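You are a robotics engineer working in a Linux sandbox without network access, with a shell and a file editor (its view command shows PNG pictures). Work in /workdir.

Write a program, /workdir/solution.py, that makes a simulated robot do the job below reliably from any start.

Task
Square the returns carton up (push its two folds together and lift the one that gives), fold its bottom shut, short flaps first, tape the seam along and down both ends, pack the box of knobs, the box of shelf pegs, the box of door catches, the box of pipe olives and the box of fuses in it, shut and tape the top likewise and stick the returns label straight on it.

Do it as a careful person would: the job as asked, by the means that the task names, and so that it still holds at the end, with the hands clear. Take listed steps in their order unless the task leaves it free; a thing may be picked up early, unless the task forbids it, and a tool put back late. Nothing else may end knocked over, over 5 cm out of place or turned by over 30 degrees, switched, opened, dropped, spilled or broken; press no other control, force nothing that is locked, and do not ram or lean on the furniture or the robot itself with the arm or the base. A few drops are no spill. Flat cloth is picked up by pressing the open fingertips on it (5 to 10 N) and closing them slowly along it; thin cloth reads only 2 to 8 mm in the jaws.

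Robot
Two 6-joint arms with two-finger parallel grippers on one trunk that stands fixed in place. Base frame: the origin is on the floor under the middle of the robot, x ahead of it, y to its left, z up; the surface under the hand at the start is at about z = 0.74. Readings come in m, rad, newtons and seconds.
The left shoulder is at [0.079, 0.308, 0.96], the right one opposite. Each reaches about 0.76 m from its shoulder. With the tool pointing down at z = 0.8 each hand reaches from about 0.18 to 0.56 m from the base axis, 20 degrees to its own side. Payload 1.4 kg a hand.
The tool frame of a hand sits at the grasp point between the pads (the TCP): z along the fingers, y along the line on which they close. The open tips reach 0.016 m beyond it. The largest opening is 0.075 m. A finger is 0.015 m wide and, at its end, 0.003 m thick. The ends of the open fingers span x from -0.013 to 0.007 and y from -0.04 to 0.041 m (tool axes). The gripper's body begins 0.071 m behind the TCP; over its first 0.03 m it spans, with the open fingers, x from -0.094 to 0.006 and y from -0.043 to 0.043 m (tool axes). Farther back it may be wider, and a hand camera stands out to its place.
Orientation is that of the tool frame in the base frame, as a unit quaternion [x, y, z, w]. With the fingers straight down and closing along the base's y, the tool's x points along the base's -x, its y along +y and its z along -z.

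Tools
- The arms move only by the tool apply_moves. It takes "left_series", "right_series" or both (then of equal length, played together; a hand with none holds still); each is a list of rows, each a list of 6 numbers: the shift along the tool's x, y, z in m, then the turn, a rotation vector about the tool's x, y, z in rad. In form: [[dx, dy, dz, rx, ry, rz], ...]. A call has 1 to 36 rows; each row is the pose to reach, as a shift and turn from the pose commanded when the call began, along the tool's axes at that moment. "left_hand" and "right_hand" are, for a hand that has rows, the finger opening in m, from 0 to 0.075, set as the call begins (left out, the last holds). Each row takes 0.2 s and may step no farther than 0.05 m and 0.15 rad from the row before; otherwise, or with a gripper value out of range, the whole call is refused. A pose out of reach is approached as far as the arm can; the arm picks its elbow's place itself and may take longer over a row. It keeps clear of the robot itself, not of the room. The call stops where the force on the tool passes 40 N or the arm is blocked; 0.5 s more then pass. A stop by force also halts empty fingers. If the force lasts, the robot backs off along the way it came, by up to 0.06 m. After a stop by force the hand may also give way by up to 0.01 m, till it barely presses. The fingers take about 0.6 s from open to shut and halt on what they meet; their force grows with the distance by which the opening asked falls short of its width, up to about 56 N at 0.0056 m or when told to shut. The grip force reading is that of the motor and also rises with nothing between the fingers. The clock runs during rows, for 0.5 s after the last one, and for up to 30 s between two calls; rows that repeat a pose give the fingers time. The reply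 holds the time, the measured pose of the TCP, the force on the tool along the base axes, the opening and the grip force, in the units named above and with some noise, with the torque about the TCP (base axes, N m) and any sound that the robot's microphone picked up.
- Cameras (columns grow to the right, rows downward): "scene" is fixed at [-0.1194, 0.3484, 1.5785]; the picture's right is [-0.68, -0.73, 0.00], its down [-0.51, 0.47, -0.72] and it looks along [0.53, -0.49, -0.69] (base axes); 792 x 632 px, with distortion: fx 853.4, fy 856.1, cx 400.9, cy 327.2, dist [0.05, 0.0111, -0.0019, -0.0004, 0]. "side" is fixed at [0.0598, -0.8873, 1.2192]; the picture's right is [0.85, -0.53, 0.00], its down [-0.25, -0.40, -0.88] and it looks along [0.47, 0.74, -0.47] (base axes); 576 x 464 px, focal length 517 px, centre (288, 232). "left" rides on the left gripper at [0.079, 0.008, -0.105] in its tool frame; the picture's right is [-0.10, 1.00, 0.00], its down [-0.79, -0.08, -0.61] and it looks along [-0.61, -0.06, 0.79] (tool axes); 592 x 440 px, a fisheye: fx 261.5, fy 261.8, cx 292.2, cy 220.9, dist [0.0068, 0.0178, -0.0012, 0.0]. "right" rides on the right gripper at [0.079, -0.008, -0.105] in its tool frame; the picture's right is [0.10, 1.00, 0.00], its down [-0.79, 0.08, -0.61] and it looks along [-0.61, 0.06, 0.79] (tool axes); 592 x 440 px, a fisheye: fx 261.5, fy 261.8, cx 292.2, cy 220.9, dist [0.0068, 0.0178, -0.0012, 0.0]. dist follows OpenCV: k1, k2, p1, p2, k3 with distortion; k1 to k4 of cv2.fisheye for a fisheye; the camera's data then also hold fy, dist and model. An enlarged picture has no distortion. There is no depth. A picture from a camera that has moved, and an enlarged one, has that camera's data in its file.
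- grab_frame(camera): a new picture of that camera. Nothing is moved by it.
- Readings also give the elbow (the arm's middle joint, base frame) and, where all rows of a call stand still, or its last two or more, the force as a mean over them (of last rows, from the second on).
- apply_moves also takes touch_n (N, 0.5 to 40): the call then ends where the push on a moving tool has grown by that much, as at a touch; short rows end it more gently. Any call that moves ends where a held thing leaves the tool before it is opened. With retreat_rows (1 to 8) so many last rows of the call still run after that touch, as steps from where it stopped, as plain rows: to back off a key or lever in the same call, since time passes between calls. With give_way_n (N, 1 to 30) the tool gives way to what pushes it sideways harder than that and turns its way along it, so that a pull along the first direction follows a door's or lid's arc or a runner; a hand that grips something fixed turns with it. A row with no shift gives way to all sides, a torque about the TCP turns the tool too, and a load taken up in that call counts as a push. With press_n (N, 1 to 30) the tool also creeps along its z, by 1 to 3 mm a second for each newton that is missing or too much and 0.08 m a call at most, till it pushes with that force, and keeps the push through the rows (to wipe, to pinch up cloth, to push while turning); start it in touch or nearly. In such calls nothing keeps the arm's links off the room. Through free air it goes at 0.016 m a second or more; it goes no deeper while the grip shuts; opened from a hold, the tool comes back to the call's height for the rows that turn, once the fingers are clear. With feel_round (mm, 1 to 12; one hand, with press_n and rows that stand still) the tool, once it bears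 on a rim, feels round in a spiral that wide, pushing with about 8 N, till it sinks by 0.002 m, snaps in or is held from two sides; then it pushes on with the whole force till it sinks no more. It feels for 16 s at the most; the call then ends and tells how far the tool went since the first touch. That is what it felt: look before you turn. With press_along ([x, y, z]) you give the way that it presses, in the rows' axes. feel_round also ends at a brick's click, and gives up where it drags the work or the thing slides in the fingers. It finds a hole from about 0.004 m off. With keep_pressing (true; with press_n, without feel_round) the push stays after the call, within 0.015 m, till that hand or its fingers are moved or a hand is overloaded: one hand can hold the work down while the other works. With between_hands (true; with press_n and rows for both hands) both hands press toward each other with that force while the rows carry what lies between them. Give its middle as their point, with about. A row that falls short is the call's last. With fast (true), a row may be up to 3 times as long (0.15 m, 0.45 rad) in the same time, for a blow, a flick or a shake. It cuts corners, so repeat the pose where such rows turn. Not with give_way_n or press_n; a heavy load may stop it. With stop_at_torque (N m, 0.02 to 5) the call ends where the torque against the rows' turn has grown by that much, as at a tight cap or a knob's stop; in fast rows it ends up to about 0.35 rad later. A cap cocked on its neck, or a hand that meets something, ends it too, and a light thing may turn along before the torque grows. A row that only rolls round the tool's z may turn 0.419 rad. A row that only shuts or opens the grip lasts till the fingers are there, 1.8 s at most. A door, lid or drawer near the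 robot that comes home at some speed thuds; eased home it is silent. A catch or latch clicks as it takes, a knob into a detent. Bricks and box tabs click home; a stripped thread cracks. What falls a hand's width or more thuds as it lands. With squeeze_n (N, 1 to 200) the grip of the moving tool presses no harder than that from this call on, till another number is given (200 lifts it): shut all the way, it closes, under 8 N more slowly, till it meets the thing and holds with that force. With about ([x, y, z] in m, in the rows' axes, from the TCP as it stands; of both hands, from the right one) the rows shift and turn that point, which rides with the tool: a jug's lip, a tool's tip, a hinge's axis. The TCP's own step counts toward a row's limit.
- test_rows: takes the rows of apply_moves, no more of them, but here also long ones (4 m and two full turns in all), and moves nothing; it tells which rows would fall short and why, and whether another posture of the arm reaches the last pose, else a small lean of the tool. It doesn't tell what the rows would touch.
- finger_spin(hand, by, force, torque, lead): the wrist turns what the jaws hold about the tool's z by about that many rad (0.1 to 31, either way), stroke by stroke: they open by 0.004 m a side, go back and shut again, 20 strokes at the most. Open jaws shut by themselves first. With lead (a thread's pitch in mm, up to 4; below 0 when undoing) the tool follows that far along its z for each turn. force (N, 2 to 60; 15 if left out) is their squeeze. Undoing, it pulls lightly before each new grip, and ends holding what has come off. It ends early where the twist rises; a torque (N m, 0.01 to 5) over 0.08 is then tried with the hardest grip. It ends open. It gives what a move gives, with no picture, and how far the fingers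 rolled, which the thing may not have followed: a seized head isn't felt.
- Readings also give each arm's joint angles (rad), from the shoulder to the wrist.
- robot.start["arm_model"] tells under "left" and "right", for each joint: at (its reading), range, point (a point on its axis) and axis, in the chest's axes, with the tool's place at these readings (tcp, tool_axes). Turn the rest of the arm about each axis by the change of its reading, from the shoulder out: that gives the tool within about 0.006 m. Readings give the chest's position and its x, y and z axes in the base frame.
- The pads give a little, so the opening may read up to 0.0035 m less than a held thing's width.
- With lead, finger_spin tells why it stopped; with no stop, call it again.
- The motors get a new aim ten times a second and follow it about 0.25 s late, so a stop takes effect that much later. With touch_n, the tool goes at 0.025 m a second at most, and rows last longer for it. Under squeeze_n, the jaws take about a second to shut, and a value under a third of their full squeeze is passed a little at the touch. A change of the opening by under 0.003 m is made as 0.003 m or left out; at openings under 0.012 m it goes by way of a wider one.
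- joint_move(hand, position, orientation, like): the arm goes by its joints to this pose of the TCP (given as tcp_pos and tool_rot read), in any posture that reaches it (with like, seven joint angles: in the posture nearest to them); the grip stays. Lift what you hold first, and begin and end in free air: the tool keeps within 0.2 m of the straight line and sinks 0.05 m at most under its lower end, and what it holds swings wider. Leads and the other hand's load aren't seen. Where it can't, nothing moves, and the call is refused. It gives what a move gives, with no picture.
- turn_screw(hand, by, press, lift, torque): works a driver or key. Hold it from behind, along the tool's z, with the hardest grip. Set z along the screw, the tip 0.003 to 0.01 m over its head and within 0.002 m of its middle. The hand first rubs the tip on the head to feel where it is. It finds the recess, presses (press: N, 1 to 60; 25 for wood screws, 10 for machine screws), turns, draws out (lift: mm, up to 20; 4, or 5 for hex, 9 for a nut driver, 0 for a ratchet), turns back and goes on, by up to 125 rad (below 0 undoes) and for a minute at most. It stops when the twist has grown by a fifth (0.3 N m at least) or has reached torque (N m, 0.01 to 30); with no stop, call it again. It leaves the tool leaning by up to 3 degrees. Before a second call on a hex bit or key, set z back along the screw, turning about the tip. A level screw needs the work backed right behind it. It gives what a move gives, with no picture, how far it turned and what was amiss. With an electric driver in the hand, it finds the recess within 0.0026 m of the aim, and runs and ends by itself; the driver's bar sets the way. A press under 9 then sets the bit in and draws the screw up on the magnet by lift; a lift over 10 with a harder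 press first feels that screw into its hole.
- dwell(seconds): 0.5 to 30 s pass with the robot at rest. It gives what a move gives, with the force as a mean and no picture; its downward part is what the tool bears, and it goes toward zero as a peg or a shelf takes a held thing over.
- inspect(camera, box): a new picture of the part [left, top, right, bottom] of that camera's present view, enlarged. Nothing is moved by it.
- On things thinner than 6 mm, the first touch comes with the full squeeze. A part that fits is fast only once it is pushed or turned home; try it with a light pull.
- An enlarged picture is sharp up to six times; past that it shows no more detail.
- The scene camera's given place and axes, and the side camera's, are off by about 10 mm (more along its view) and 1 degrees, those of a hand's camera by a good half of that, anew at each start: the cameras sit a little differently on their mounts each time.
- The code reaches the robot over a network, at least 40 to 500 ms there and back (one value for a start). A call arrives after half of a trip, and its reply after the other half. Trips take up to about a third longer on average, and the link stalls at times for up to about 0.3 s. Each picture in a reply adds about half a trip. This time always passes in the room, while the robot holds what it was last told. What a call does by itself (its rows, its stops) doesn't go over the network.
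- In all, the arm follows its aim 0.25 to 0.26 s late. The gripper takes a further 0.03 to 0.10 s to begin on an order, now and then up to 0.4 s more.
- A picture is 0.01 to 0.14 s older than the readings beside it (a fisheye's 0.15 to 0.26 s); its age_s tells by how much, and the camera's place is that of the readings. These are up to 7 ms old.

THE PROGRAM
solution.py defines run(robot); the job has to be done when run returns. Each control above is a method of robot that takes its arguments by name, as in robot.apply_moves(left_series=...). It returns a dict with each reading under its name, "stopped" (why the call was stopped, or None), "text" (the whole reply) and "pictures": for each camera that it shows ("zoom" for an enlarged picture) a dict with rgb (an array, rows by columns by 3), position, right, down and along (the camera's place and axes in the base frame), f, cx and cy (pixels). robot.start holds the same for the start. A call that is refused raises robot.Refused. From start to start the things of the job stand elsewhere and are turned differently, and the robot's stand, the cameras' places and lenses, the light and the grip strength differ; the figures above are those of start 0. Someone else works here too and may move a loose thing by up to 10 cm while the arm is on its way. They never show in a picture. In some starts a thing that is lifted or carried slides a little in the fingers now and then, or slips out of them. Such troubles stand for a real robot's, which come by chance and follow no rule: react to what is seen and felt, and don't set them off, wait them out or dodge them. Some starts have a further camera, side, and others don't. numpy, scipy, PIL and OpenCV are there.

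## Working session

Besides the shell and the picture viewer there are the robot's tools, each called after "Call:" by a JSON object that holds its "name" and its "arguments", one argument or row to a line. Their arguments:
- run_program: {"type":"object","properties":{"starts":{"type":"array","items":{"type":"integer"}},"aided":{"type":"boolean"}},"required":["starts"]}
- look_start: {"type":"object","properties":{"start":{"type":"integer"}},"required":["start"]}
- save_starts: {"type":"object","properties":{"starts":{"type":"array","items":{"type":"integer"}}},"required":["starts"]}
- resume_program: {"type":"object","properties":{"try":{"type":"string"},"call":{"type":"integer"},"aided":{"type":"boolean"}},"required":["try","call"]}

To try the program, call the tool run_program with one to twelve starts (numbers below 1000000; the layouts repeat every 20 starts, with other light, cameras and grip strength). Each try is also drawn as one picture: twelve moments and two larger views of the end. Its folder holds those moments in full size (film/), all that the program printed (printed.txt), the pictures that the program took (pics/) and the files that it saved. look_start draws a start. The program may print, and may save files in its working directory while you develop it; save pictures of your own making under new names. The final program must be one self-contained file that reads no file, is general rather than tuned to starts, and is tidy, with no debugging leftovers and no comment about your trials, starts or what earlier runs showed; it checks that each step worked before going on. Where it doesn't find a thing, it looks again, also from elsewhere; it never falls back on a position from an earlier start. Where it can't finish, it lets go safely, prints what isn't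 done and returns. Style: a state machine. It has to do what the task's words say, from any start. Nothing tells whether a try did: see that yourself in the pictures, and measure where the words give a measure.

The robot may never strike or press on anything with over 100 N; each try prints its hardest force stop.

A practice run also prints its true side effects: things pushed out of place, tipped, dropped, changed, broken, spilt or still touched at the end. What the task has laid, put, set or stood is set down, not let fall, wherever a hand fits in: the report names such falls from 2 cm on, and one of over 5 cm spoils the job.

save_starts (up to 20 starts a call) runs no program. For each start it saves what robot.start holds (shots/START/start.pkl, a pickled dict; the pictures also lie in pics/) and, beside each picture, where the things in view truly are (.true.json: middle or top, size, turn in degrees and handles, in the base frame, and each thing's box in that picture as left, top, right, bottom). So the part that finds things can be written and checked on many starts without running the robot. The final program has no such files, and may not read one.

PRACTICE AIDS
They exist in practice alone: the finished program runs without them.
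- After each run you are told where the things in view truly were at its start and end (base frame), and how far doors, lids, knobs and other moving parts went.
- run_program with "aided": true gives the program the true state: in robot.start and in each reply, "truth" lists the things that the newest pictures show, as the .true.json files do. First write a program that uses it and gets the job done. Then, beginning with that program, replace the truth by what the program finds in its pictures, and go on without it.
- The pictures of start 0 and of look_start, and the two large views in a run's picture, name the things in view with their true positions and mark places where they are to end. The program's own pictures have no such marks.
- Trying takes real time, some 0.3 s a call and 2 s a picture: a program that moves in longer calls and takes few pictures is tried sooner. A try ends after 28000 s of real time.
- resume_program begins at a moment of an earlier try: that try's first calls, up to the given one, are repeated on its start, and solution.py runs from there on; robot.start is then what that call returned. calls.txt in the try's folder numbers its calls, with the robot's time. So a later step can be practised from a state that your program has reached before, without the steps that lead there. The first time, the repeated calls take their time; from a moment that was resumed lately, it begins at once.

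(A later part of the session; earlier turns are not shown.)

View /workdir/runs/094_start472/film.png

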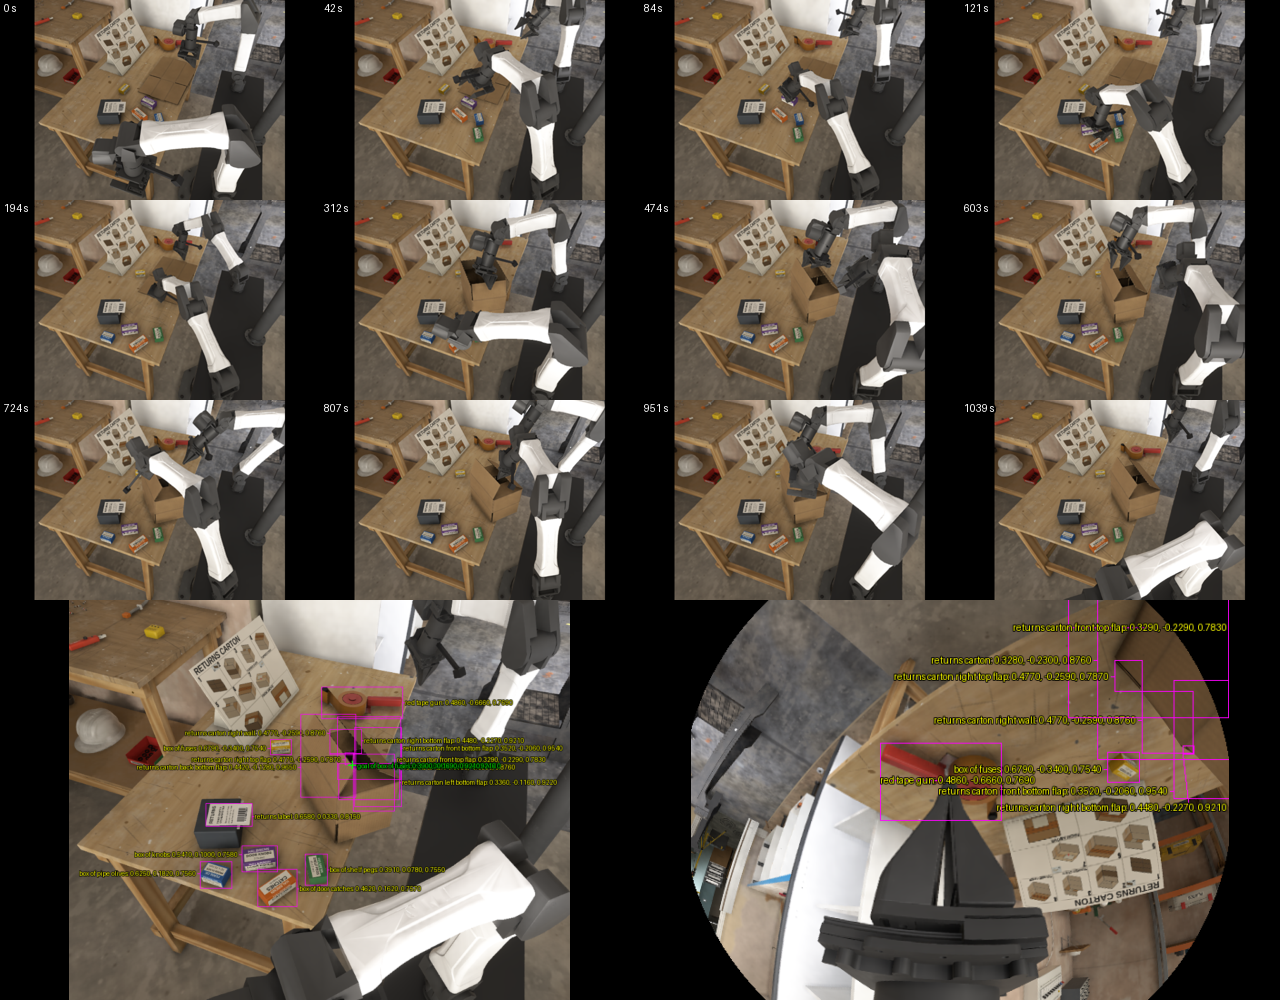

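```bash
cd /workdir; ls runs/094_start472 | head; ls runs/094_start472/pics | wc -l; grep -n "def \|^class " src/j_carton.py; cat tmp/v2.py
```

```text
calls.txt
film
film.png
pics
printed.txt
solution.py
652
14:def open_carton(site):
19:def hull(T):
24:def fold_fingers(carton, angle, shift, left_lean, left_out, right_out, place, force=0.0, steep=None, off=0.0):
33:    def leaning(lean, out):
48:def flap_pinch(slant, face, place, back=0.0):
54:def flap_pinches(side, slants):
61:def apart(carton, side):
68:def flap_tips(carton, side, angles):
73:def wall_finger(hand, R, half, lines, force=0.0, off=0.0):
79:class Folding(Boxing):
80:    def choose_site(self, ideal, behind):
95:    def footing(self):
99:    def keep_out(self):
108:    def plan_squaring(self):
140:    def better_footing(self):
154:    def tow_carton(self, goal):
156:        def tips(hand):
185:    def open_out(self):
191:        def fingers(angle, force=0.0, moved=0.0, hands=HANDS, **more):
195:        def follow(angles, moved=0.0):
202:        def span():
243:    def lying_tube(self, wall, corner):
247:    def shapes(self):
255:    def square(self):
268:    def tipping(self, tilt, low, high):
276:    def standing(self, grip, tilt, low, high):
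282:    def plan_standing(self):
296:    def stand(self):
302:        def poses(*tilts):
326:    def on_end(self):
329:    def pinch(self, hand):
334:    def plan_pinch(self, side, cartons):
351:    def take_flap(self, hand, side, grip, later, sweep=()):
353:        def pinching():
361:    def set_at(self, site):
365:    def draw_to(self, goal):
367:        def on_way(share):
381:    def overhang(self, carton):
384:    def draw_off(self, reach):
393:    def centre(self):
403:    def bend(self, side, angles):
422:    def plan_push(self, sides, angles):
443:    def push_pair(self, pair, most, rest):
450:        def fingers(angles, forces=(0.0, 0.0)):
455:        def reached():
482:    def least(self, pair):
485:    def straighten(self):
492:    def fold_short(self):
504:    def fold_long(self):
515:    def plan_clasp(self, lines, half=END):
537:    def clasp(self, fingers, line):
557:    def carry(self, fingers, lines, force=CLASP, off=0.0, speed=0.05, hold=0):
563:    def unclasp(self, fingers, line, carton):
569:    def slide(self, goal):
579:    def turn_over(self):
583:        def lifting():
608:    def hanging(self):  # DEV
"""tile pictures by call number: run start cols w calls..."""
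import cv2,sys,glob,os,numpy as np
d=glob.glob(f'/workdir/runs/{sys.argv[1]}*_start{sys.argv[2]}')[0]
cols=int(sys.argv[3]);w=int(sys.argv[4])
calls=[int(l.split()[0]) for l in open(d+'/calls.txt') if 'grab_frame' in l or 'inspect' in l]
fs=sorted(glob.glob(d+'/pics/*.png'),key=lambda f:int(os.path.basename(f).split('_')[0]))[-len(calls):]
ims=[]
for n in sys.argv[5:]:
    if n.startswith('f'): f=sorted(glob.glob(d+'/film/*.png'))[int(n[1:])]
    else: f=fs[calls.index(int(n))]
    im=cv2.imread(f);im=cv2.resize(im,(w,int(w*0.75)),interpolation=cv2.INTER_AREA)
    cv2.putText(im,n+' '+f.split('/')[-1][:-4],(4,16),0,0.55,(0,255,255),2);ims.append(im)
ims+=[0*ims[0]]*(-len(ims)%cols)
cv2.imwrite('/workdir/tmp/a.png',np.vstack([np.hstack(ims[i:i+cols]) for i in range(0,len(ims),cols)]))
```

```bash
cd /workdir && sed -n '1,78p;326,514p' src/j_carton.py
```

```text
# ----------------------------------------------------------------------------
# Making up the carton: squaring it, standing it on end, folding its flaps and turning it over.
# ----------------------------------------------------------------------------
BOTTOM_SITES = (0.425, 0.47), (-0.15, -0.11), (-50, -48)
TOP_SITES = (0.46, 0.48), (-0.155, -0.145), (-52, -46)
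FLAT_SITES = (0.39, 0.48), (-0.26, -0.15), rad([-96, -78])
FOLD_PUSH, HARD_PUSH, CLASP = 13, 27, 8.5
SHIFT_AT = 66
END = LENGTH / 2 + BOARD


def open_carton(site):
    """The carton with its bottom shut, at a place on the table."""
    return Carton(site).folded(range(4), SHUT).upended().placed(site).grounded()


def hull(T):
    """One block round a carton with its flaps straight."""
    return block(T, LENGTH + 0.03, WIDTH + 0.01, 2 * (HINGE[1] + FLAP))


def fold_fingers(carton, angle, shift, left_lean, left_out, right_out, place, force=0.0, steep=None, off=0.0):
    """Both closed hands at the folds of a lying carton whose corners stand at some angles (degrees).
    Gives for each hand its poses and its push."""
    u = heading(yaw_of(axis(carton.T, 0)))
    v = np.cross(Z, u)
    foot = origin(carton.wall(3)) * (1, 1, 0) + (TABLE + BOARD) * Z + times(shift, u) + times(place, v)
    left_fold = foot - LENGTH / 2 * u
    right_fold = foot + LENGTH / 2 * u + WIDTH * (times(np.cos(rad(angle)), u) + times(np.sin(rad(angle)), Z))

    def leaning(lean, out):
        return axes(times(np.sin(rad(lean)), u) + times(out, v) - times(np.cos(rad(lean)), Z), x=-v)

    R = leaning(np.interp(angle, (2, 20, 45, 90, 120), (0, 7, 15, 32, 38)), right_out)
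    deep = np.interp(angle, (2, 14, 45, 100), (0.007, 0.012, 0.02, 0.028))
    right = tip_at(right_fold - times(0.003 + 0.2 * deep + off, R[..., 1]) + times(deep, R[..., 2]), R)
    R = leaning(left_lean + (45 - left_lean) * np.interp(angle, (SHIFT_AT - 6, 100), (0, 1)), left_out)
    left = tip_at(left_fold - times(0.004 + off, u) + times(np.interp(angle, (45, 75), (0, 0.016)), Z), R)
    down = rad(np.interp(angle, (0, 60, 105), (0, 24.6, 69)) if steep is None else steep)
    push = times(force, -times(np.cos(down), u) - times(np.sin(down), Z))
    stay = (times(np.minimum(-dot(push, u) * np.interp(angle, (20, 45), (0.8, 1)), 17), u)
            - times(np.interp(angle, (24, 60), (14, 0)) * np.minimum(np.divide(force, 8), 1), Z))
    return {"left": (left, stay), "right": (right, push)}


def flap_pinch(slant, face, place, back=0.0):
    """The tool on a flap's edge, in the flap's frame: slanted in its plane, at a place along it."""
    z = vec(np.sin(slant), 0, -np.cos(slant))
    return pose(vec(place, 0, FLAP - 0.012) - times(back, z), axes(z, y=times(face, Y)))


def flap_pinches(side, slants):
    half = (WIDTH, LENGTH)[side % 2] / 2 - 0.02
    slant, face, share = choices(rad(slants), (1, -1), (0, -0.5, 0.5, 1))
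    place = np.where(share == 1, -np.sign(slant), share) * half
    return flap_pinch(slant, face, place), (0.002 * np.abs(slant) + 0.03 * np.abs(place))[:, 0]


def apart(carton, side):
    """A carton's blocks but for one upper flap, and that flap."""
    blocks = carton.blocks()
    flap = blocks.pop(3 * side + 1)
    return blocks, [flap]


def flap_tips(carton, side, angles):
    """Where a fingertip bears on the outside of a flap."""
    return at(carton.flap(side, rad(angles)), (0, -0.004, 0.066))


def wall_finger(hand, R, half, lines, force=0.0, off=0.0):
    """A closed hand on its side of a carton that reaches some way along some lines: its poses and its push."""
    out = -SIDE[hand] * axis(lines, 0)
    return tip_at(origin(lines) + out * (half - 0.001 + off), R), force * (0.06 * Z - out)


    def on_end(self):
        return axis(self.carton.T, 2)[2] > 0.9

    def pinch(self, hand):
        self.grip({hand: 0}, squeeze_n=40)
        if not 0.0009 < self.arms[hand].width < 0.008:
            raise Trouble(f"the {hand} hand has missed the flap")

    def plan_pinch(self, side, cartons):
        """The hand and the grip that can follow a flap through some states of the carton."""
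        grips, cost = flap_pinches(side, np.arange(-90, 91, 10))
        plans = []
        for hand in HANDS:
            room = 1
            for carton in cartons:
                poses = carton.flap(side, carton.flaps[1, side]) @ grips
                solid, flap = apart(carton, side)
                poses, width = (chained(backed(poses, 0.045), poses), 0.04) if carton is cartons[0] else (poses, 0)
                room = np.minimum(room, self.rate(hand, poses, width, ["carton"], solid + self.load(), gripped=flap))
            score = np.minimum(room, 0.015) - cost
            plans.append((score.max() + 0.006, hand, grips[np.argmax(score), 0]))
        plan = max(plans, key=lambda plan: plan[0])
        note("  pinch", side, plan[1], round(plan[0], 4), origin(plan[2]).round(3), axis(plan[2], 2).round(2))  # DEV
        return plan

    def take_flap(self, hand, side, grip, later, sweep=()):
        """Pinches a flap, with the other arm clear of the poses that are to follow."""
        def pinching():
            return self.carton.flap(side, self.carton.flaps[1, side]) @ grip

        self.approach(hand, chained(backed(pinching(), 0.045), later), 0.05, sweep=sweep)
        self.confirm_carton()
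        self.move({hand: chained(backed(pinching(), 0.03), pinching())}, speed=0.08)
        self.pinch(hand)

    def set_at(self, site):
        """The carton as it would stand at a place on the table."""
        return self.carton.placed(raised(site, origin(self.carton.T)[2] - TABLE))

    def draw_to(self, goal):
        """Draws the carton to where it is to stand: by a long flap or, if it is shut, between two fingertips."""
        def on_way(share):
            return self.carton.placed(between(self.carton.T, goal.T, share))

        if self.least(LONG) > 70:
            return self.slide(goal)
        plans = [(*self.plan_pinch(side, [self.carton, on_way(0.5), goal]), side) for side in LONG]
        _, hand, grip, side = plans[best(np.array([plan[0] for plan in plans]), "draw the carton into place")]
        self.take_flap(hand, side, grip, goal.flap(side, self.carton.flaps[1, side]) @ grip, goal.blocks())
        way = np.array([on_way(share).flap(side, self.carton.flaps[1, side]) @ grip for share in np.linspace(0, 1, 6)])
        self.move({hand: way}, speed=0.06, turn=0.4, hold=1)
        self.move({hand: backed(way[-1], 0.045)}, speed=0.06, grip={hand: 0.05})
        self.eyes.expect(on_way(1), carton_doubt(0.01, 0.06, 0.04, {side: 0.1}))
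        self.watch()

    def overhang(self, carton):
        return self.table[0][0] - corners(carton.blocks()[::3])[:, 0].min()

    def draw_off(self, reach):
        """Draws the carton aside, if that lets a hand get at a thing. Given a carton, reach tells how well."""
        for far in (0.045, 0.08):
            goals = [self.carton.placed(T) for T in shifted(self.carton.T, far * heading(rad(np.arange(0, 360, 30))))]
            score = [min(off_blocks(spread(goal.blocks()[::3]), self.blocks((*FIXTURES, "carton"))).min(),
                         0.04 - self.overhang(goal), reach(goal)) for goal in goals]
            if max(score) > 0.003:
                return self.draw_to(goals[int(np.argmax(score))])

    def centre(self):
        """Draws the carton to the site, unless it is there."""
        for _ in range(3):
            goal = self.set_at(self.site)
            distance, angle = gap(self.carton.T, goal.T)
            if (max(distance, 0.15 * angle) < (0.016 if self.tries[self.state] else 0.028)
                    and self.overhang(self.carton) < max(0.035, self.overhang(goal) + 0.01)):
                return
            self.draw_to(goal)

    def bend(self, side, angles):
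        """Pinches a flap and turns it to the first of some angles (degrees) that a hand can reach, so that its crease gives."""
        start = self.carton.flaps[1, side]
        for angle in rad(angles):
            score, hand, grip = self.plan_pinch(side, [self.carton.folded([side], a) for a in np.linspace(start, angle, 3)])
            if score > 0.004:
                break
        best(np.array([score]), "bend a flap")
        rest, (down, twist) = max(0.43 * angle, 0), [(4, 0.3), (5, 0.45)][side % 2]
        self.take_flap(hand, side, grip, self.carton.flap(side, np.linspace(start, angle, 3)) @ grip)
        hinge = np.sign(angle) * axis(self.carton.hinge(side), 0)
        poses = self.carton.flap(side, np.linspace(self.carton.flaps[1, side], angle, 12)[1:]) @ grip
        self.move({hand: Path(poses, -down * Z, NOWHERE, -twist * hinge)}, speed=0.05, turn=0.45, hold=3)
        loose = self.carton.flap(side, rest) @ grip
        self.move({hand: loose}, speed=0.06, grip={hand: 0.05})
        self.move({hand: backed(loose, 0.045)})
        self.eyes.expect(self.carton.folded([side], rest), carton_doubt(0.008, 0.06, 0.05, {side: 0.15}))
        self.watch()

    def plan_push(self, sides, angles):
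        """For each hand, the tool axes with which its fingertip can push its flap through some angles."""
        carton, found = self.carton, {}
        R = aimed(*choices(rad(np.arange(-180, 180, 20)), rad(np.arange(10, 61, 10)), rad(np.arange(-180, 180, 30))))
        for hand, side in sides.items():
            poses = tip_at(flap_tips(carton, side, angles), R)
            room = self.rate(hand, backed(poses[:, :1], 0.05))
            for i, angle in enumerate(angles):
                bent = carton.folded(sides.values(), rad(angle + 8)).blocks()
                room = np.minimum(room, self.rate(hand, poses[:, i:i + 1], but=["carton"], touched=bent + self.load()))
            score = np.minimum(room, 0.015) + 0.004 * np.minimum(R[:, 0, :, 2] @ axis(carton.wall(side), 1), 0.5) + self.whim(len(R))
            keep = np.argsort(-score)[:200:2]
            arm = self.arms[hand]
            found[hand] = R[keep, 0], score[keep], arm.balls(arm.linkage.inverse(poses[keep])[0], 0)
        (left, left_score, (P, radii)), (right, right_score, (others, _)) = found["left"], found["right"]
        wide = radii + 0.018 * (np.arange(len(radii)) < BODY.start)
        room = np.array([np.minimum(off_balls(own, wide, others, radii), off_balls(own, radii, others, wide)).min(-1) for own in P])
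        score = np.minimum(np.minimum.outer(left_score, right_score), room - 0.006) + 0.2 * np.add.outer(left_score, right_score)
        i, j = np.unravel_index(np.argmax(score), score.shape)
        return score[i, j], {"left": left[i], "right": right[j]}

    def push_pair(self, pair, most, rest):
        """Pushes two opposite flaps in together, to some angle (degrees), and lets them spring back."""
        start = deg(min(self.carton.flaps[1, side] for side in pair)) - 12
        sides = dict(zip(HANDS, sorted(pair, key=lambda side: -origin(self.carton.wall(side))[1])))
        score, R = self.plan_push(sides, np.linspace(start, min(most, 135), 4))
        best(np.array([score + 0.008]), "push two flaps in")

        def fingers(angles, forces=(0.0, 0.0)):
            return {hand: Path(tip_at(flap_tips(self.carton, side, row), R[hand]),
                               times(force, axis(self.carton.flap(side, rad(row)), 1)))
                    for (hand, side), row, force in zip(sides.items(), angles * np.ones((2, 1)), forces)}

        def reached():
            _, y, z = np.transpose([at(inv(self.carton.hinge(side)) @ self.arms[hand].now, TIP) for hand, side in sides.items()])
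            note("    tips", (deg(np.arctan2(y, z)) + 3.5).round(), np.hypot(y, z).round(3))  # DEV
            return deg(np.arctan2(y, z)) + 3.5

        self.travel({hand: backed(path.poses[0], 0.045) for hand, path in fingers(vec(start)).items()}, dict.fromkeys(HANDS, 0))
        self.confirm_carton()
        self.move(fingers(vec(start)))
        aim, angle, forces = start, np.full(2, start), np.full(2, 4.0)
        with contextlib.suppress(Blocked):
            for _ in range(12):
                before, angle = angle, reached()
                stalled = (aim == most) & (angle < before + 2) & ((angle > most - 10) | (forces > 7))
                if np.all((angle > most - 4) | stalled):
                    break
                forces = np.clip(forces + 10 * rad(aim - angle - 4), 2, 10)
                angles = np.linspace(min(max(angle.min(), aim - 10), most), min(most, angle.min() + 30), 7)[1:]
                self.move(fingers(angles, forces), speed=0.09)
                aim = angles[-1]
            self.move(fingers(np.minimum(aim, angle + 8)[:, None], forces), hold=6)
        back = np.linspace(reached(), rest - 25, 12).T
        self.move(fingers(back, np.interp(back, (rest, most), (0, 2))))
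        self.eyes.expect(self.carton.folded(pair, rad(rest)), carton_doubt(0.008, 0.06, 0.05, dict.fromkeys(pair, 0.1)))
        self.retreat(HANDS)
        self.stand_back()
        self.watch()

    def least(self, pair):
        return deg(min(self.carton.flaps[1, side] for side in pair))

    def straighten(self):
        """Bends back the flaps that lean over the opening."""
        for angle in (-20, -40):
            for side in range(4):
                if self.least([side]) > 14:
                    self.bend(side, [angle, angle / 2])

    def fold_short(self):
        """Folds the short flaps so far past shut that they stay level."""
        self.centre()
        for side in SHORT:
            if self.least([side]) < 12:
                self.bend(side, [45])
        for most in (149, 160):
            if self.least(SHORT) < 84:
                self.push_pair(SHORT, most, 0.59 * most)
        if self.least(SHORT) < 80:
            raise Trouble("the short flaps don't stay down")

    def fold_long(self):
        """Folds the long flaps so far that one hand can hold both down."""
        self.centre()
        for side in LONG:
            if self.least([side]) < 12:
                self.bend(side, [58, 45])
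        if self.least(LONG) < 44:
            self.push_pair(LONG, 92, 52)
        if self.least(LONG) < 40:
            raise Trouble("the long flaps don't stay folded")
```

```bash
cd /workdir && cat src/m_job.py; awk 'NR>=200 && NR<=420' runs/094_start472/calls.txt | cut -c1-110 | awk '{printf "%s | ", $0; if (NR%2==0) print ""}' | head -120
```

```text
# ----------------------------------------------------------------------------
# The job.
# ----------------------------------------------------------------------------
class State(enum.IntEnum):
    (SURVEY, CLEAR, SQUARE, STAND, BOTTOM_SHORT, BOTTOM_LONG, BOTTOM_TAPE, TURN, PACK,
     TOP_SHORT, TOP_LONG, TOP_TAPE, STOW, PEEL, LAY, PRESS, DONE) = range(17)


AIMS = ("find the things", "make room for the carton", "square the carton up", "stand it on end",
        "fold the bottom's short flaps", "fold the bottom's long flaps", "tape the bottom", "turn the carton over",
        "pack the boxes", "fold the top's short flaps", "fold the top's long flaps", "tape the top",
        "put the tape gun back", "peel the label off", "lay it on the carton", "press it on")
TRIES = 8


class Job(Labelling):
    """Each state's step returns the state to go to, or None for the next one. A step that meets trouble is
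    backed out of and tried again from what is seen then."""

    def __init__(self, robot):
        super().__init__(robot)
        self.mishaps = Trouble, robot.Refused, ValueError, LookupError
        self.state = State.SURVEY
        self.tries = dict.fromkeys(State, 0)
        self.packed, self.taped, self.tows_left = {}, None, 3
        self.label_is, self.label_plan = "fed", None

    @property
    def site(self):
        return self.top_site if self.state >= State.TURN else self.bottom_site

    def steps(self):
        return {State.SURVEY: self.survey, State.CLEAR: self.clear, State.SQUARE: self.square, State.STAND: self.stand,
                State.BOTTOM_SHORT: self.fold_short, State.BOTTOM_LONG: self.fold_long, State.BOTTOM_TAPE: self.seal,
                State.TURN: self.turn, State.PACK: self.pack_next,
                State.TOP_SHORT: self.fold_short, State.TOP_LONG: self.fold_long, State.TOP_TAPE: self.seal,
                State.STOW: self.stow_gun, State.PEEL: self.peel_label, State.LAY: self.lay_label, State.PRESS: self.press_label}

    def run(self):
        troubled = False
        while self.state is not State.DONE:
            if self.checkpoint(): return  # DEV
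            try:
                self.state = self.fall_back() if troubled else self.steps()[self.state]() or State(self.state + 1)
                troubled = False
            except self.mishaps as trouble:
                print(f"While trying to {AIMS[self.state]}: {trouble}.")
                note("!!! TROUBLE", self.state.name, trouble, *([] if isinstance(trouble, Trouble) else [__import__("traceback").format_exc()]))  # DEV
                self.tries[self.state] += 1
                self.back_off()
                if self.tries[self.state] >= TRIES:
                    return self.give_up()
                troubled = True
        self.checkpoint()  # DEV
        print("The carton is packed, taped and labelled.")

    def fall_back(self):
        """Looks at the carton after some trouble, and gives the state that suits it."""
        self.set_down()
        if self.state is not State.SURVEY:
            self.eyes.loosen(carton_doubt(0.008, 0.06, 0.04, dict.fromkeys(range(4), 0.1)))
            self.stand_back()
            self.watch(sure=0.8)
        if self.state in (State.SQUARE, State.STAND) and not self.on_end() and self.carton.corner < rad(78):
            return State.CLEAR if self.carton.corner < rad(45) else State.SQUARE
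        if self.state in (State.STAND, State.BOTTOM_SHORT, State.BOTTOM_LONG):
            return max(self.state, State.BOTTOM_SHORT) if self.on_end() else State.STAND
        if self.state in (State.BOTTOM_TAPE, State.TOP_TAPE) and self.least(LONG) < 38:
            return State(self.state - 1)
        if self.state >= State.PEEL:
            return {"fed": State.PEEL, "held": State.LAY, "laid": State.PRESS}[self.label_is]
        return self.state

    def clear(self):
        self.bottom_site, self.top_site = self.choose_site(BOTTOM_SITES, 0.16), self.choose_site(TOP_SITES, 0.1)
        self.make_room(self.keep_out() + self.berth(), open_carton(self.top_site))

    def seal(self):
        if self.taped is not self.state:
            self.tape()
        if not self.check_tape():
            self.taped = None
            if self.tries[self.state] < 2:
                raise Trouble("the tape has gaps")
            print("The tape may still have gaps.")

    def turn(self):
        if self.least(LONG) > 70:
            self.eyes.expect(self.carton.folded(range(4), SHUT).upended(), carton_doubt(0.003, 0.015))
        if not self.on_end():
            self.turn_over()
        if not self.on_end():
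            raise Trouble("the carton isn't upright")

    def pack_next(self):
        waiting = [name for name in BOXES if name not in self.packed]
        if waiting:
            self.straighten()
            self.centre()
            name = waiting[0]
            if not self.over_carton(name) and self.out_of_reach(name):
                self.draw_off(lambda carton: max(self.reach_of(hand, name, self.things[name].T[None], ANY_LEAN, but=["carton"],
                                                               solid=carton.blocks())[0] for hand in HANDS))
            self.pack(name)
            if name not in self.packed:
                raise Trouble(f"the {name} isn't in the carton")
            self.tries[self.state] = 0
            return State.PACK

    def back_off(self):
        """Takes the load off both hands and sets down what they hold."""
        for step in (self.ease_off, self.set_down):
            try:
                step()
            except self.mishaps as trouble:
                note("!!! in recovery", step.__name__, trouble)  # DEV
                print(f"While backing off: {trouble}.")

    def give_up(self):
        with contextlib.suppress(*self.mishaps):
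            self.travel(PARKED)
        print("Not done:", "; ".join(AIMS[self.state:]) + ".")

    def ease_off(self):
        for arm in self.arms.values():
            arm.relax()
        self.move({hand: arm.now for hand, arm in self.arms.items()})
        empty = [hand for hand in HANDS if hand not in self.holding and not (hand == "left" and self.label_is == "held")]
        self.grip({hand: max(self.arms[hand].width + 0.008, 0.03) for hand in empty if self.arms[hand].width > 0.0009} or {"left": self.arms["left"].width})
        self.retreat([hand for hand, arm in self.arms.items() if gaps_of(arm.balls(), self.blocks()) < 0.02])

    def set_down(self):
        """Puts back what is still between the fingers, and looks for what isn't."""
        for hand, (name, grip, width) in list(self.holding.items()):
            arm = self.arms[hand]
            self.grip({hand: 0}, hold=5)
            if arm.width > 0.012:
                self.holding[hand] = name, grip, arm.width
                self.put(hand, self.things[name].T, min(OPEN, width + 0.028))
            else:
                del self.holding[hand]
                arm.let_go()
                self.things[name] = self.things[name].placed(level(arm.now @ inv(grip), origin(self.things[name].T)[2]))
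                self.find(name)


def run(robot):
    Job(robot).run()
200 296.4 s grab_frame | 201 296.9 s grab_frame | 
202 297.8 s test_rows | 203 300.0 s apply_moves | 
204 300.4 s inspect | 205 300.9 s inspect | 
206 301.3 s grab_frame | 207 301.9 s grab_frame | 
208 303.7 s apply_moves | 209 307.0 s apply_moves | 
210 310.4 s apply_moves | 211 312.1 s apply_moves | 
212 313.6 s apply_moves | 213 313.9 s inspect | 
214 314.5 s inspect | 215 315.0 s grab_frame | 
216 315.6 s grab_frame | 217 317.0 s test_rows | 
218 320.3 s apply_moves | 219 320.6 s inspect | 
220 321.2 s inspect | 221 321.8 s grab_frame | 
222 322.3 s grab_frame | 223 324.1 s apply_moves | 
224 325.8 s apply_moves | 225 327.1 s apply_moves | 
226 328.4 s apply_moves | 227 330.2 s apply_moves | 
228 331.7 s apply_moves | 229 333.2 s apply_moves | 
230 334.2 s apply_moves | 231 336.5 s apply_moves | 
232 338.9 s apply_moves | 233 340.4 s apply_moves | 
234 340.9 s test_rows | 235 343.2 s apply_moves | 
236 343.5 s inspect | 237 344.0 s inspect | 
238 344.5 s grab_frame | 239 345.1 s grab_frame | 
240 346.5 s test_rows | 241 350.6 s apply_moves | 
242 351.0 s inspect | 243 351.5 s inspect | 
244 352.0 s grab_frame | 245 352.5 s grab_frame | 
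246 354.3 s apply_moves | 247 356.1 s apply_moves | 
248 357.5 s apply_moves | 249 358.7 s apply_moves | 
250 360.0 s apply_moves | 251 361.4 s apply_moves | 
252 362.6 s apply_moves | 253 363.9 s apply_moves | 
254 365.2 s apply_moves | 255 367.4 s apply_moves | 
256 370.4 s apply_moves | 257 371.9 s apply_moves | 
258 372.3 s test_rows | 259 374.6 s apply_moves | 
260 375.0 s inspect | 261 375.5 s inspect | 
262 376.1 s grab_frame | 263 376.6 s grab_frame | 
264 377.4 s test_rows | 265 380.1 s apply_moves | 
266 380.4 s inspect | 267 381.1 s inspect | 
268 381.6 s grab_frame | 269 382.1 s grab_frame | 
270 383.9 s apply_moves | 271 387.3 s apply_moves | 
272 393.8 s apply_moves | 273 396.1 s apply_moves | 
274 397.6 s apply_moves | 275 397.9 s inspect | 
276 398.4 s inspect | 277 398.9 s grab_frame | 
278 399.4 s grab_frame | 279 400.3 s test_rows | 
280 402.6 s apply_moves | 281 402.9 s inspect | 
282 403.4 s inspect | 283 403.9 s grab_frame | 
284 404.4 s grab_frame | 285 406.2 s apply_moves | 
286 409.3 s apply_moves | 287 415.9 s apply_moves | 
288 418.2 s apply_moves | 289 419.7 s apply_moves | 
290 420.0 s inspect | 291 420.5 s inspect | 
292 421.1 s grab_frame | 293 421.6 s grab_frame | 
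294 423.1 s test_rows | 295 426.4 s apply_moves | 
296 426.8 s inspect | 297 427.4 s inspect | 
298 427.9 s grab_frame | 299 428.4 s grab_frame | 
300 430.3 s apply_moves | 301 431.9 s apply_moves | 
302 433.4 s apply_moves | 303 434.9 s apply_moves | 
304 436.2 s apply_moves | 305 437.9 s apply_moves | 
306 440.2 s apply_moves | 307 442.9 s apply_moves | 
308 444.4 s apply_moves | 309 444.8 s test_rows | 
310 447.2 s apply_moves | 311 447.6 s inspect | 
312 448.1 s inspect | 313 448.7 s grab_frame | 
314 449.3 s grab_frame | 315 450.2 s grab_frame | 
316 450.8 s grab_frame | 317 455.8 s apply_moves | 
318 457.3 s apply_moves | 319 457.8 s test_rows | 
320 462.5 s apply_moves | 321 462.9 s test_rows | 
322 464.2 s apply_moves | 323 464.6 s inspect | 
324 465.1 s inspect | 325 465.8 s grab_frame | 
326 466.3 s grab_frame | 327 467.2 s test_rows | 
328 469.2 s apply_moves | 329 469.7 s test_rows | 
330 473.4 s apply_moves | 331 473.9 s inspect | 
332 474.4 s inspect | 333 475.0 s grab_frame | 
334 475.6 s grab_frame | 335 477.6 s apply_moves | 
336 480.6 s apply_moves | 337 483.9 s apply_moves | 
338 485.5 s apply_moves | 339 485.8 s inspect | 
340 486.3 s inspect | 341 486.8 s grab_frame | 
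342 487.3 s grab_frame | 343 489.0 s test_rows | 
344 493.7 s apply_moves | 345 494.1 s inspect | 
346 494.7 s inspect | 347 495.1 s grab_frame | 
348 495.7 s grab_frame | 349 497.5 s apply_moves | 
350 499.1 s apply_moves | 351 500.6 s apply_moves | 
352 502.2 s apply_moves | 353 504.2 s apply_moves | 
354 505.2 s joint_move | 355 506.3 s joint_move | 
356 508.6 s apply_moves | 357 510.1 s apply_moves | 
358 510.5 s test_rows | 359 514.6 s apply_moves | 
360 515.0 s inspect | 361 515.5 s inspect | 
362 516.0 s grab_frame | 363 516.5 s grab_frame | 
364 517.3 s grab_frame | 365 517.9 s grab_frame | 
366 522.8 s apply_moves | 367 524.3 s apply_moves | 
368 524.7 s test_rows | 369 526.8 s apply_moves | 
370 527.2 s inspect | 371 527.7 s inspect | 
372 528.2 s grab_frame | 373 528.9 s grab_frame | 
374 529.7 s test_rows | 375 534.0 s apply_moves | 
376 534.3 s inspect | 377 534.8 s inspect | 
378 535.3 s grab_frame | 379 535.8 s grab_frame | 
380 537.6 s apply_moves | 381 540.9 s apply_moves | 
382 542.6 s apply_moves | 383 544.3 s apply_moves | 
384 544.7 s inspect | 385 545.2 s inspect | 
386 545.7 s grab_frame | 387 546.2 s grab_frame | 
388 547.7 s test_rows | 389 551.8 s apply_moves | 
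390 552.1 s inspect | 391 552.7 s inspect | 
392 553.2 s grab_frame | 393 553.8 s grab_frame | 
394 555.5 s apply_moves | 395 557.2 s apply_moves | 
396 558.7 s apply_moves | 397 560.2 s apply_moves | 
398 562.4 s apply_moves | 399 564.7 s apply_moves | 
400 566.2 s apply_moves | 401 566.6 s test_rows | 
402 568.8 s apply_moves | 403 569.2 s inspect | 
404 569.7 s inspect | 405 570.2 s grab_frame | 
406 570.7 s grab_frame | 407 571.4 s grab_frame | 
408 571.9 s grab_frame | 409 576.1 s apply_moves | 
410 577.6 s apply_moves | 411 578.0 s test_rows | 
412 581.0 s apply_moves | 413 581.4 s inspect | 
414 581.9 s inspect | 415 582.4 s grab_frame | 
416 582.9 s grab_frame | 417 583.7 s test_rows | 
418 587.2 s apply_moves | 419 587.5 s inspect | 
420 588.0 s inspect | 
```

```bash
cd /workdir && ./py tmp/v2.py 094 472 4 400 260 261 275 276 290 291 296 297 311 312 313 314 339 340 360 361
```

```text
(no output)
```

View /workdir/tmp/a.png

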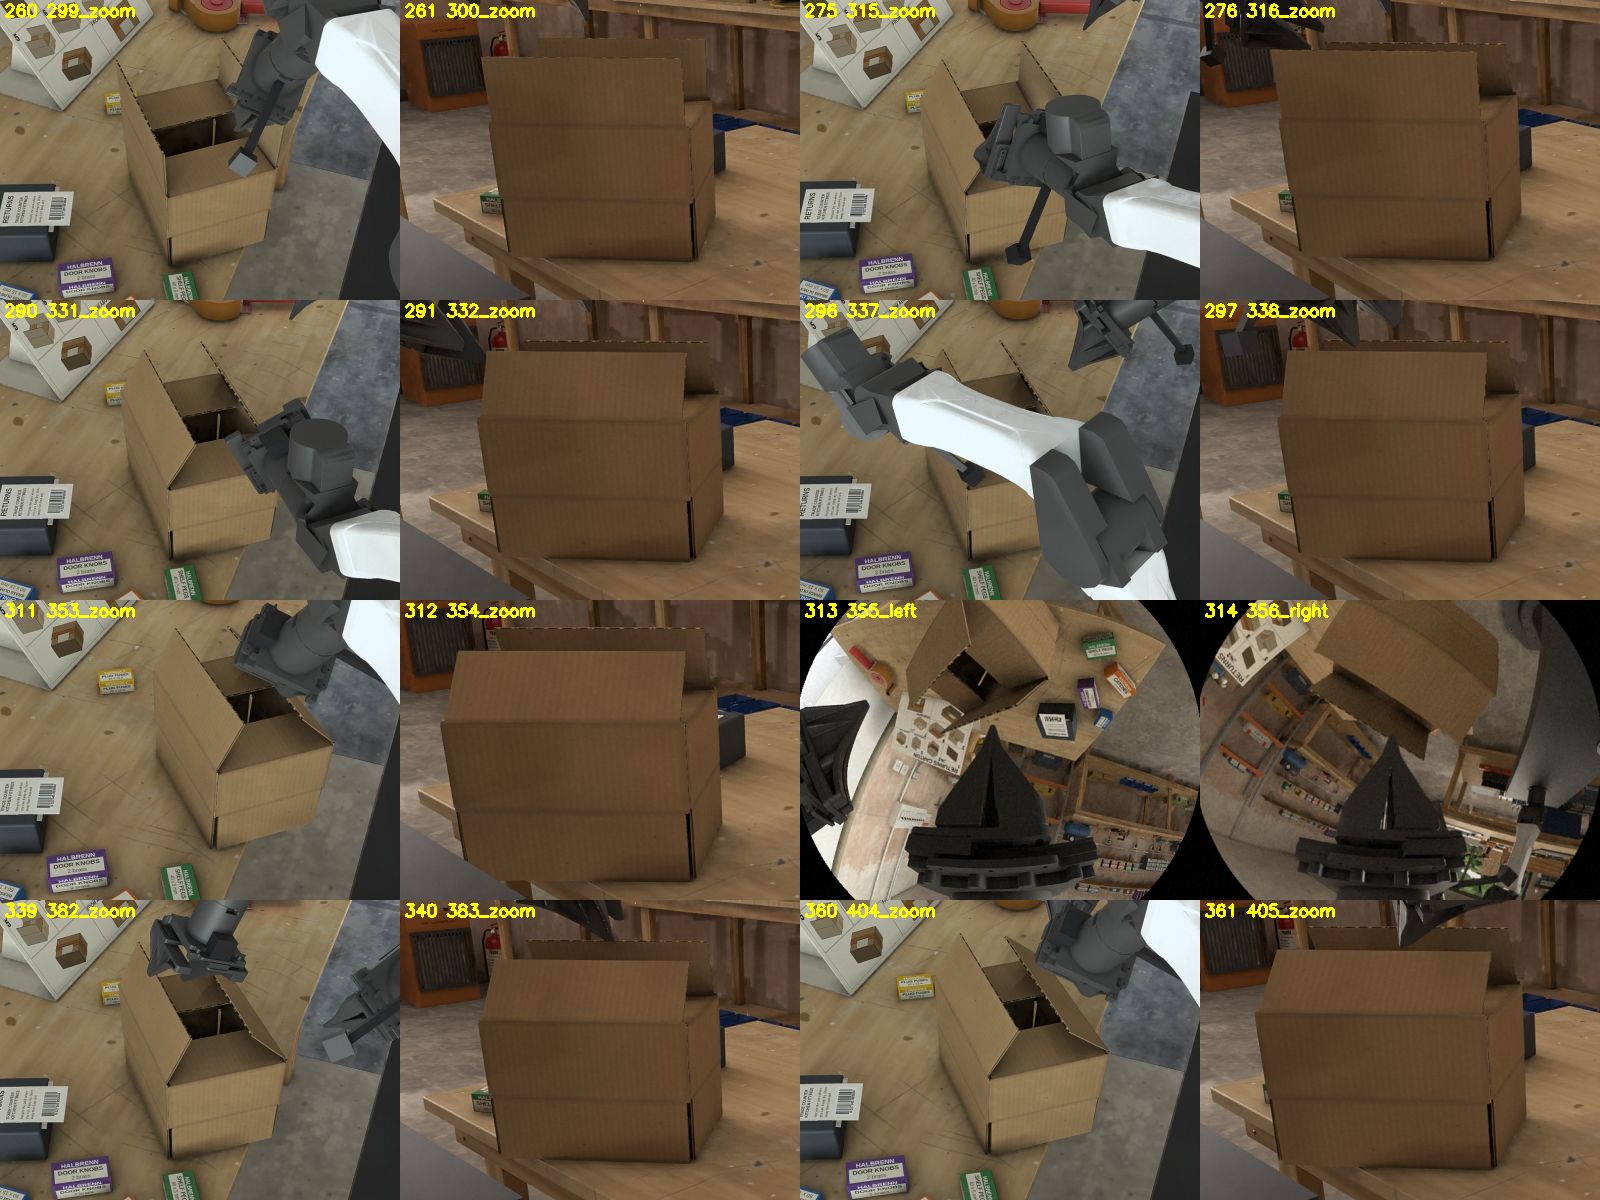

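```bash
cd /workdir && grep -l "stay folded" runs/*/printed.txt | tr '\n' ' '; echo; ls -d runs/*/ | wc -l; for f in $(grep -l "stay folded" runs/*/trace.txt 2>/dev/null); do echo $f; done; cat tv.sh
```

```text
runs/062_start106/printed.txt runs/073_start274/printed.txt runs/077_start326/printed.txt runs/081_start317/printed.txt runs/081_start318/printed.txt runs/088_start405/printed.txt runs/088_start406/printed.txt runs/088_start433/printed.txt runs/089_start455/printed.txt runs/089_start457/printed.txt runs/089_start459/printed.txt runs/092_start497/printed.txt runs/092_start534/printed.txt runs/094_start472/printed.txt 
271
runs/062_start106/trace.txt
runs/073_start274/trace.txt
runs/081_start317/trace.txt
runs/081_start318/trace.txt
runs/088_start405/trace.txt
runs/088_start406/trace.txt
runs/088_start433/trace.txt
runs/092_start497/trace.txt
runs/092_start534/trace.txt
#!/bin/bash
# tv.sh RUN START PATTERN [before] [after] [nth] : trace lines round a pattern
f=$(ls -d /workdir/runs/${1}*_start$2)/trace.txt
n=$(grep -n -- "$3" $f | sed -n "${6:-1}p" | cut -d: -f1); sed -n "$((n-${4:-10}>0?n-${4:-10}:1)),$((n+${5:-5}))p" $f | grep -v "plan get" | sed 's/^ *//' | cut -c1-${W:-190}
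```

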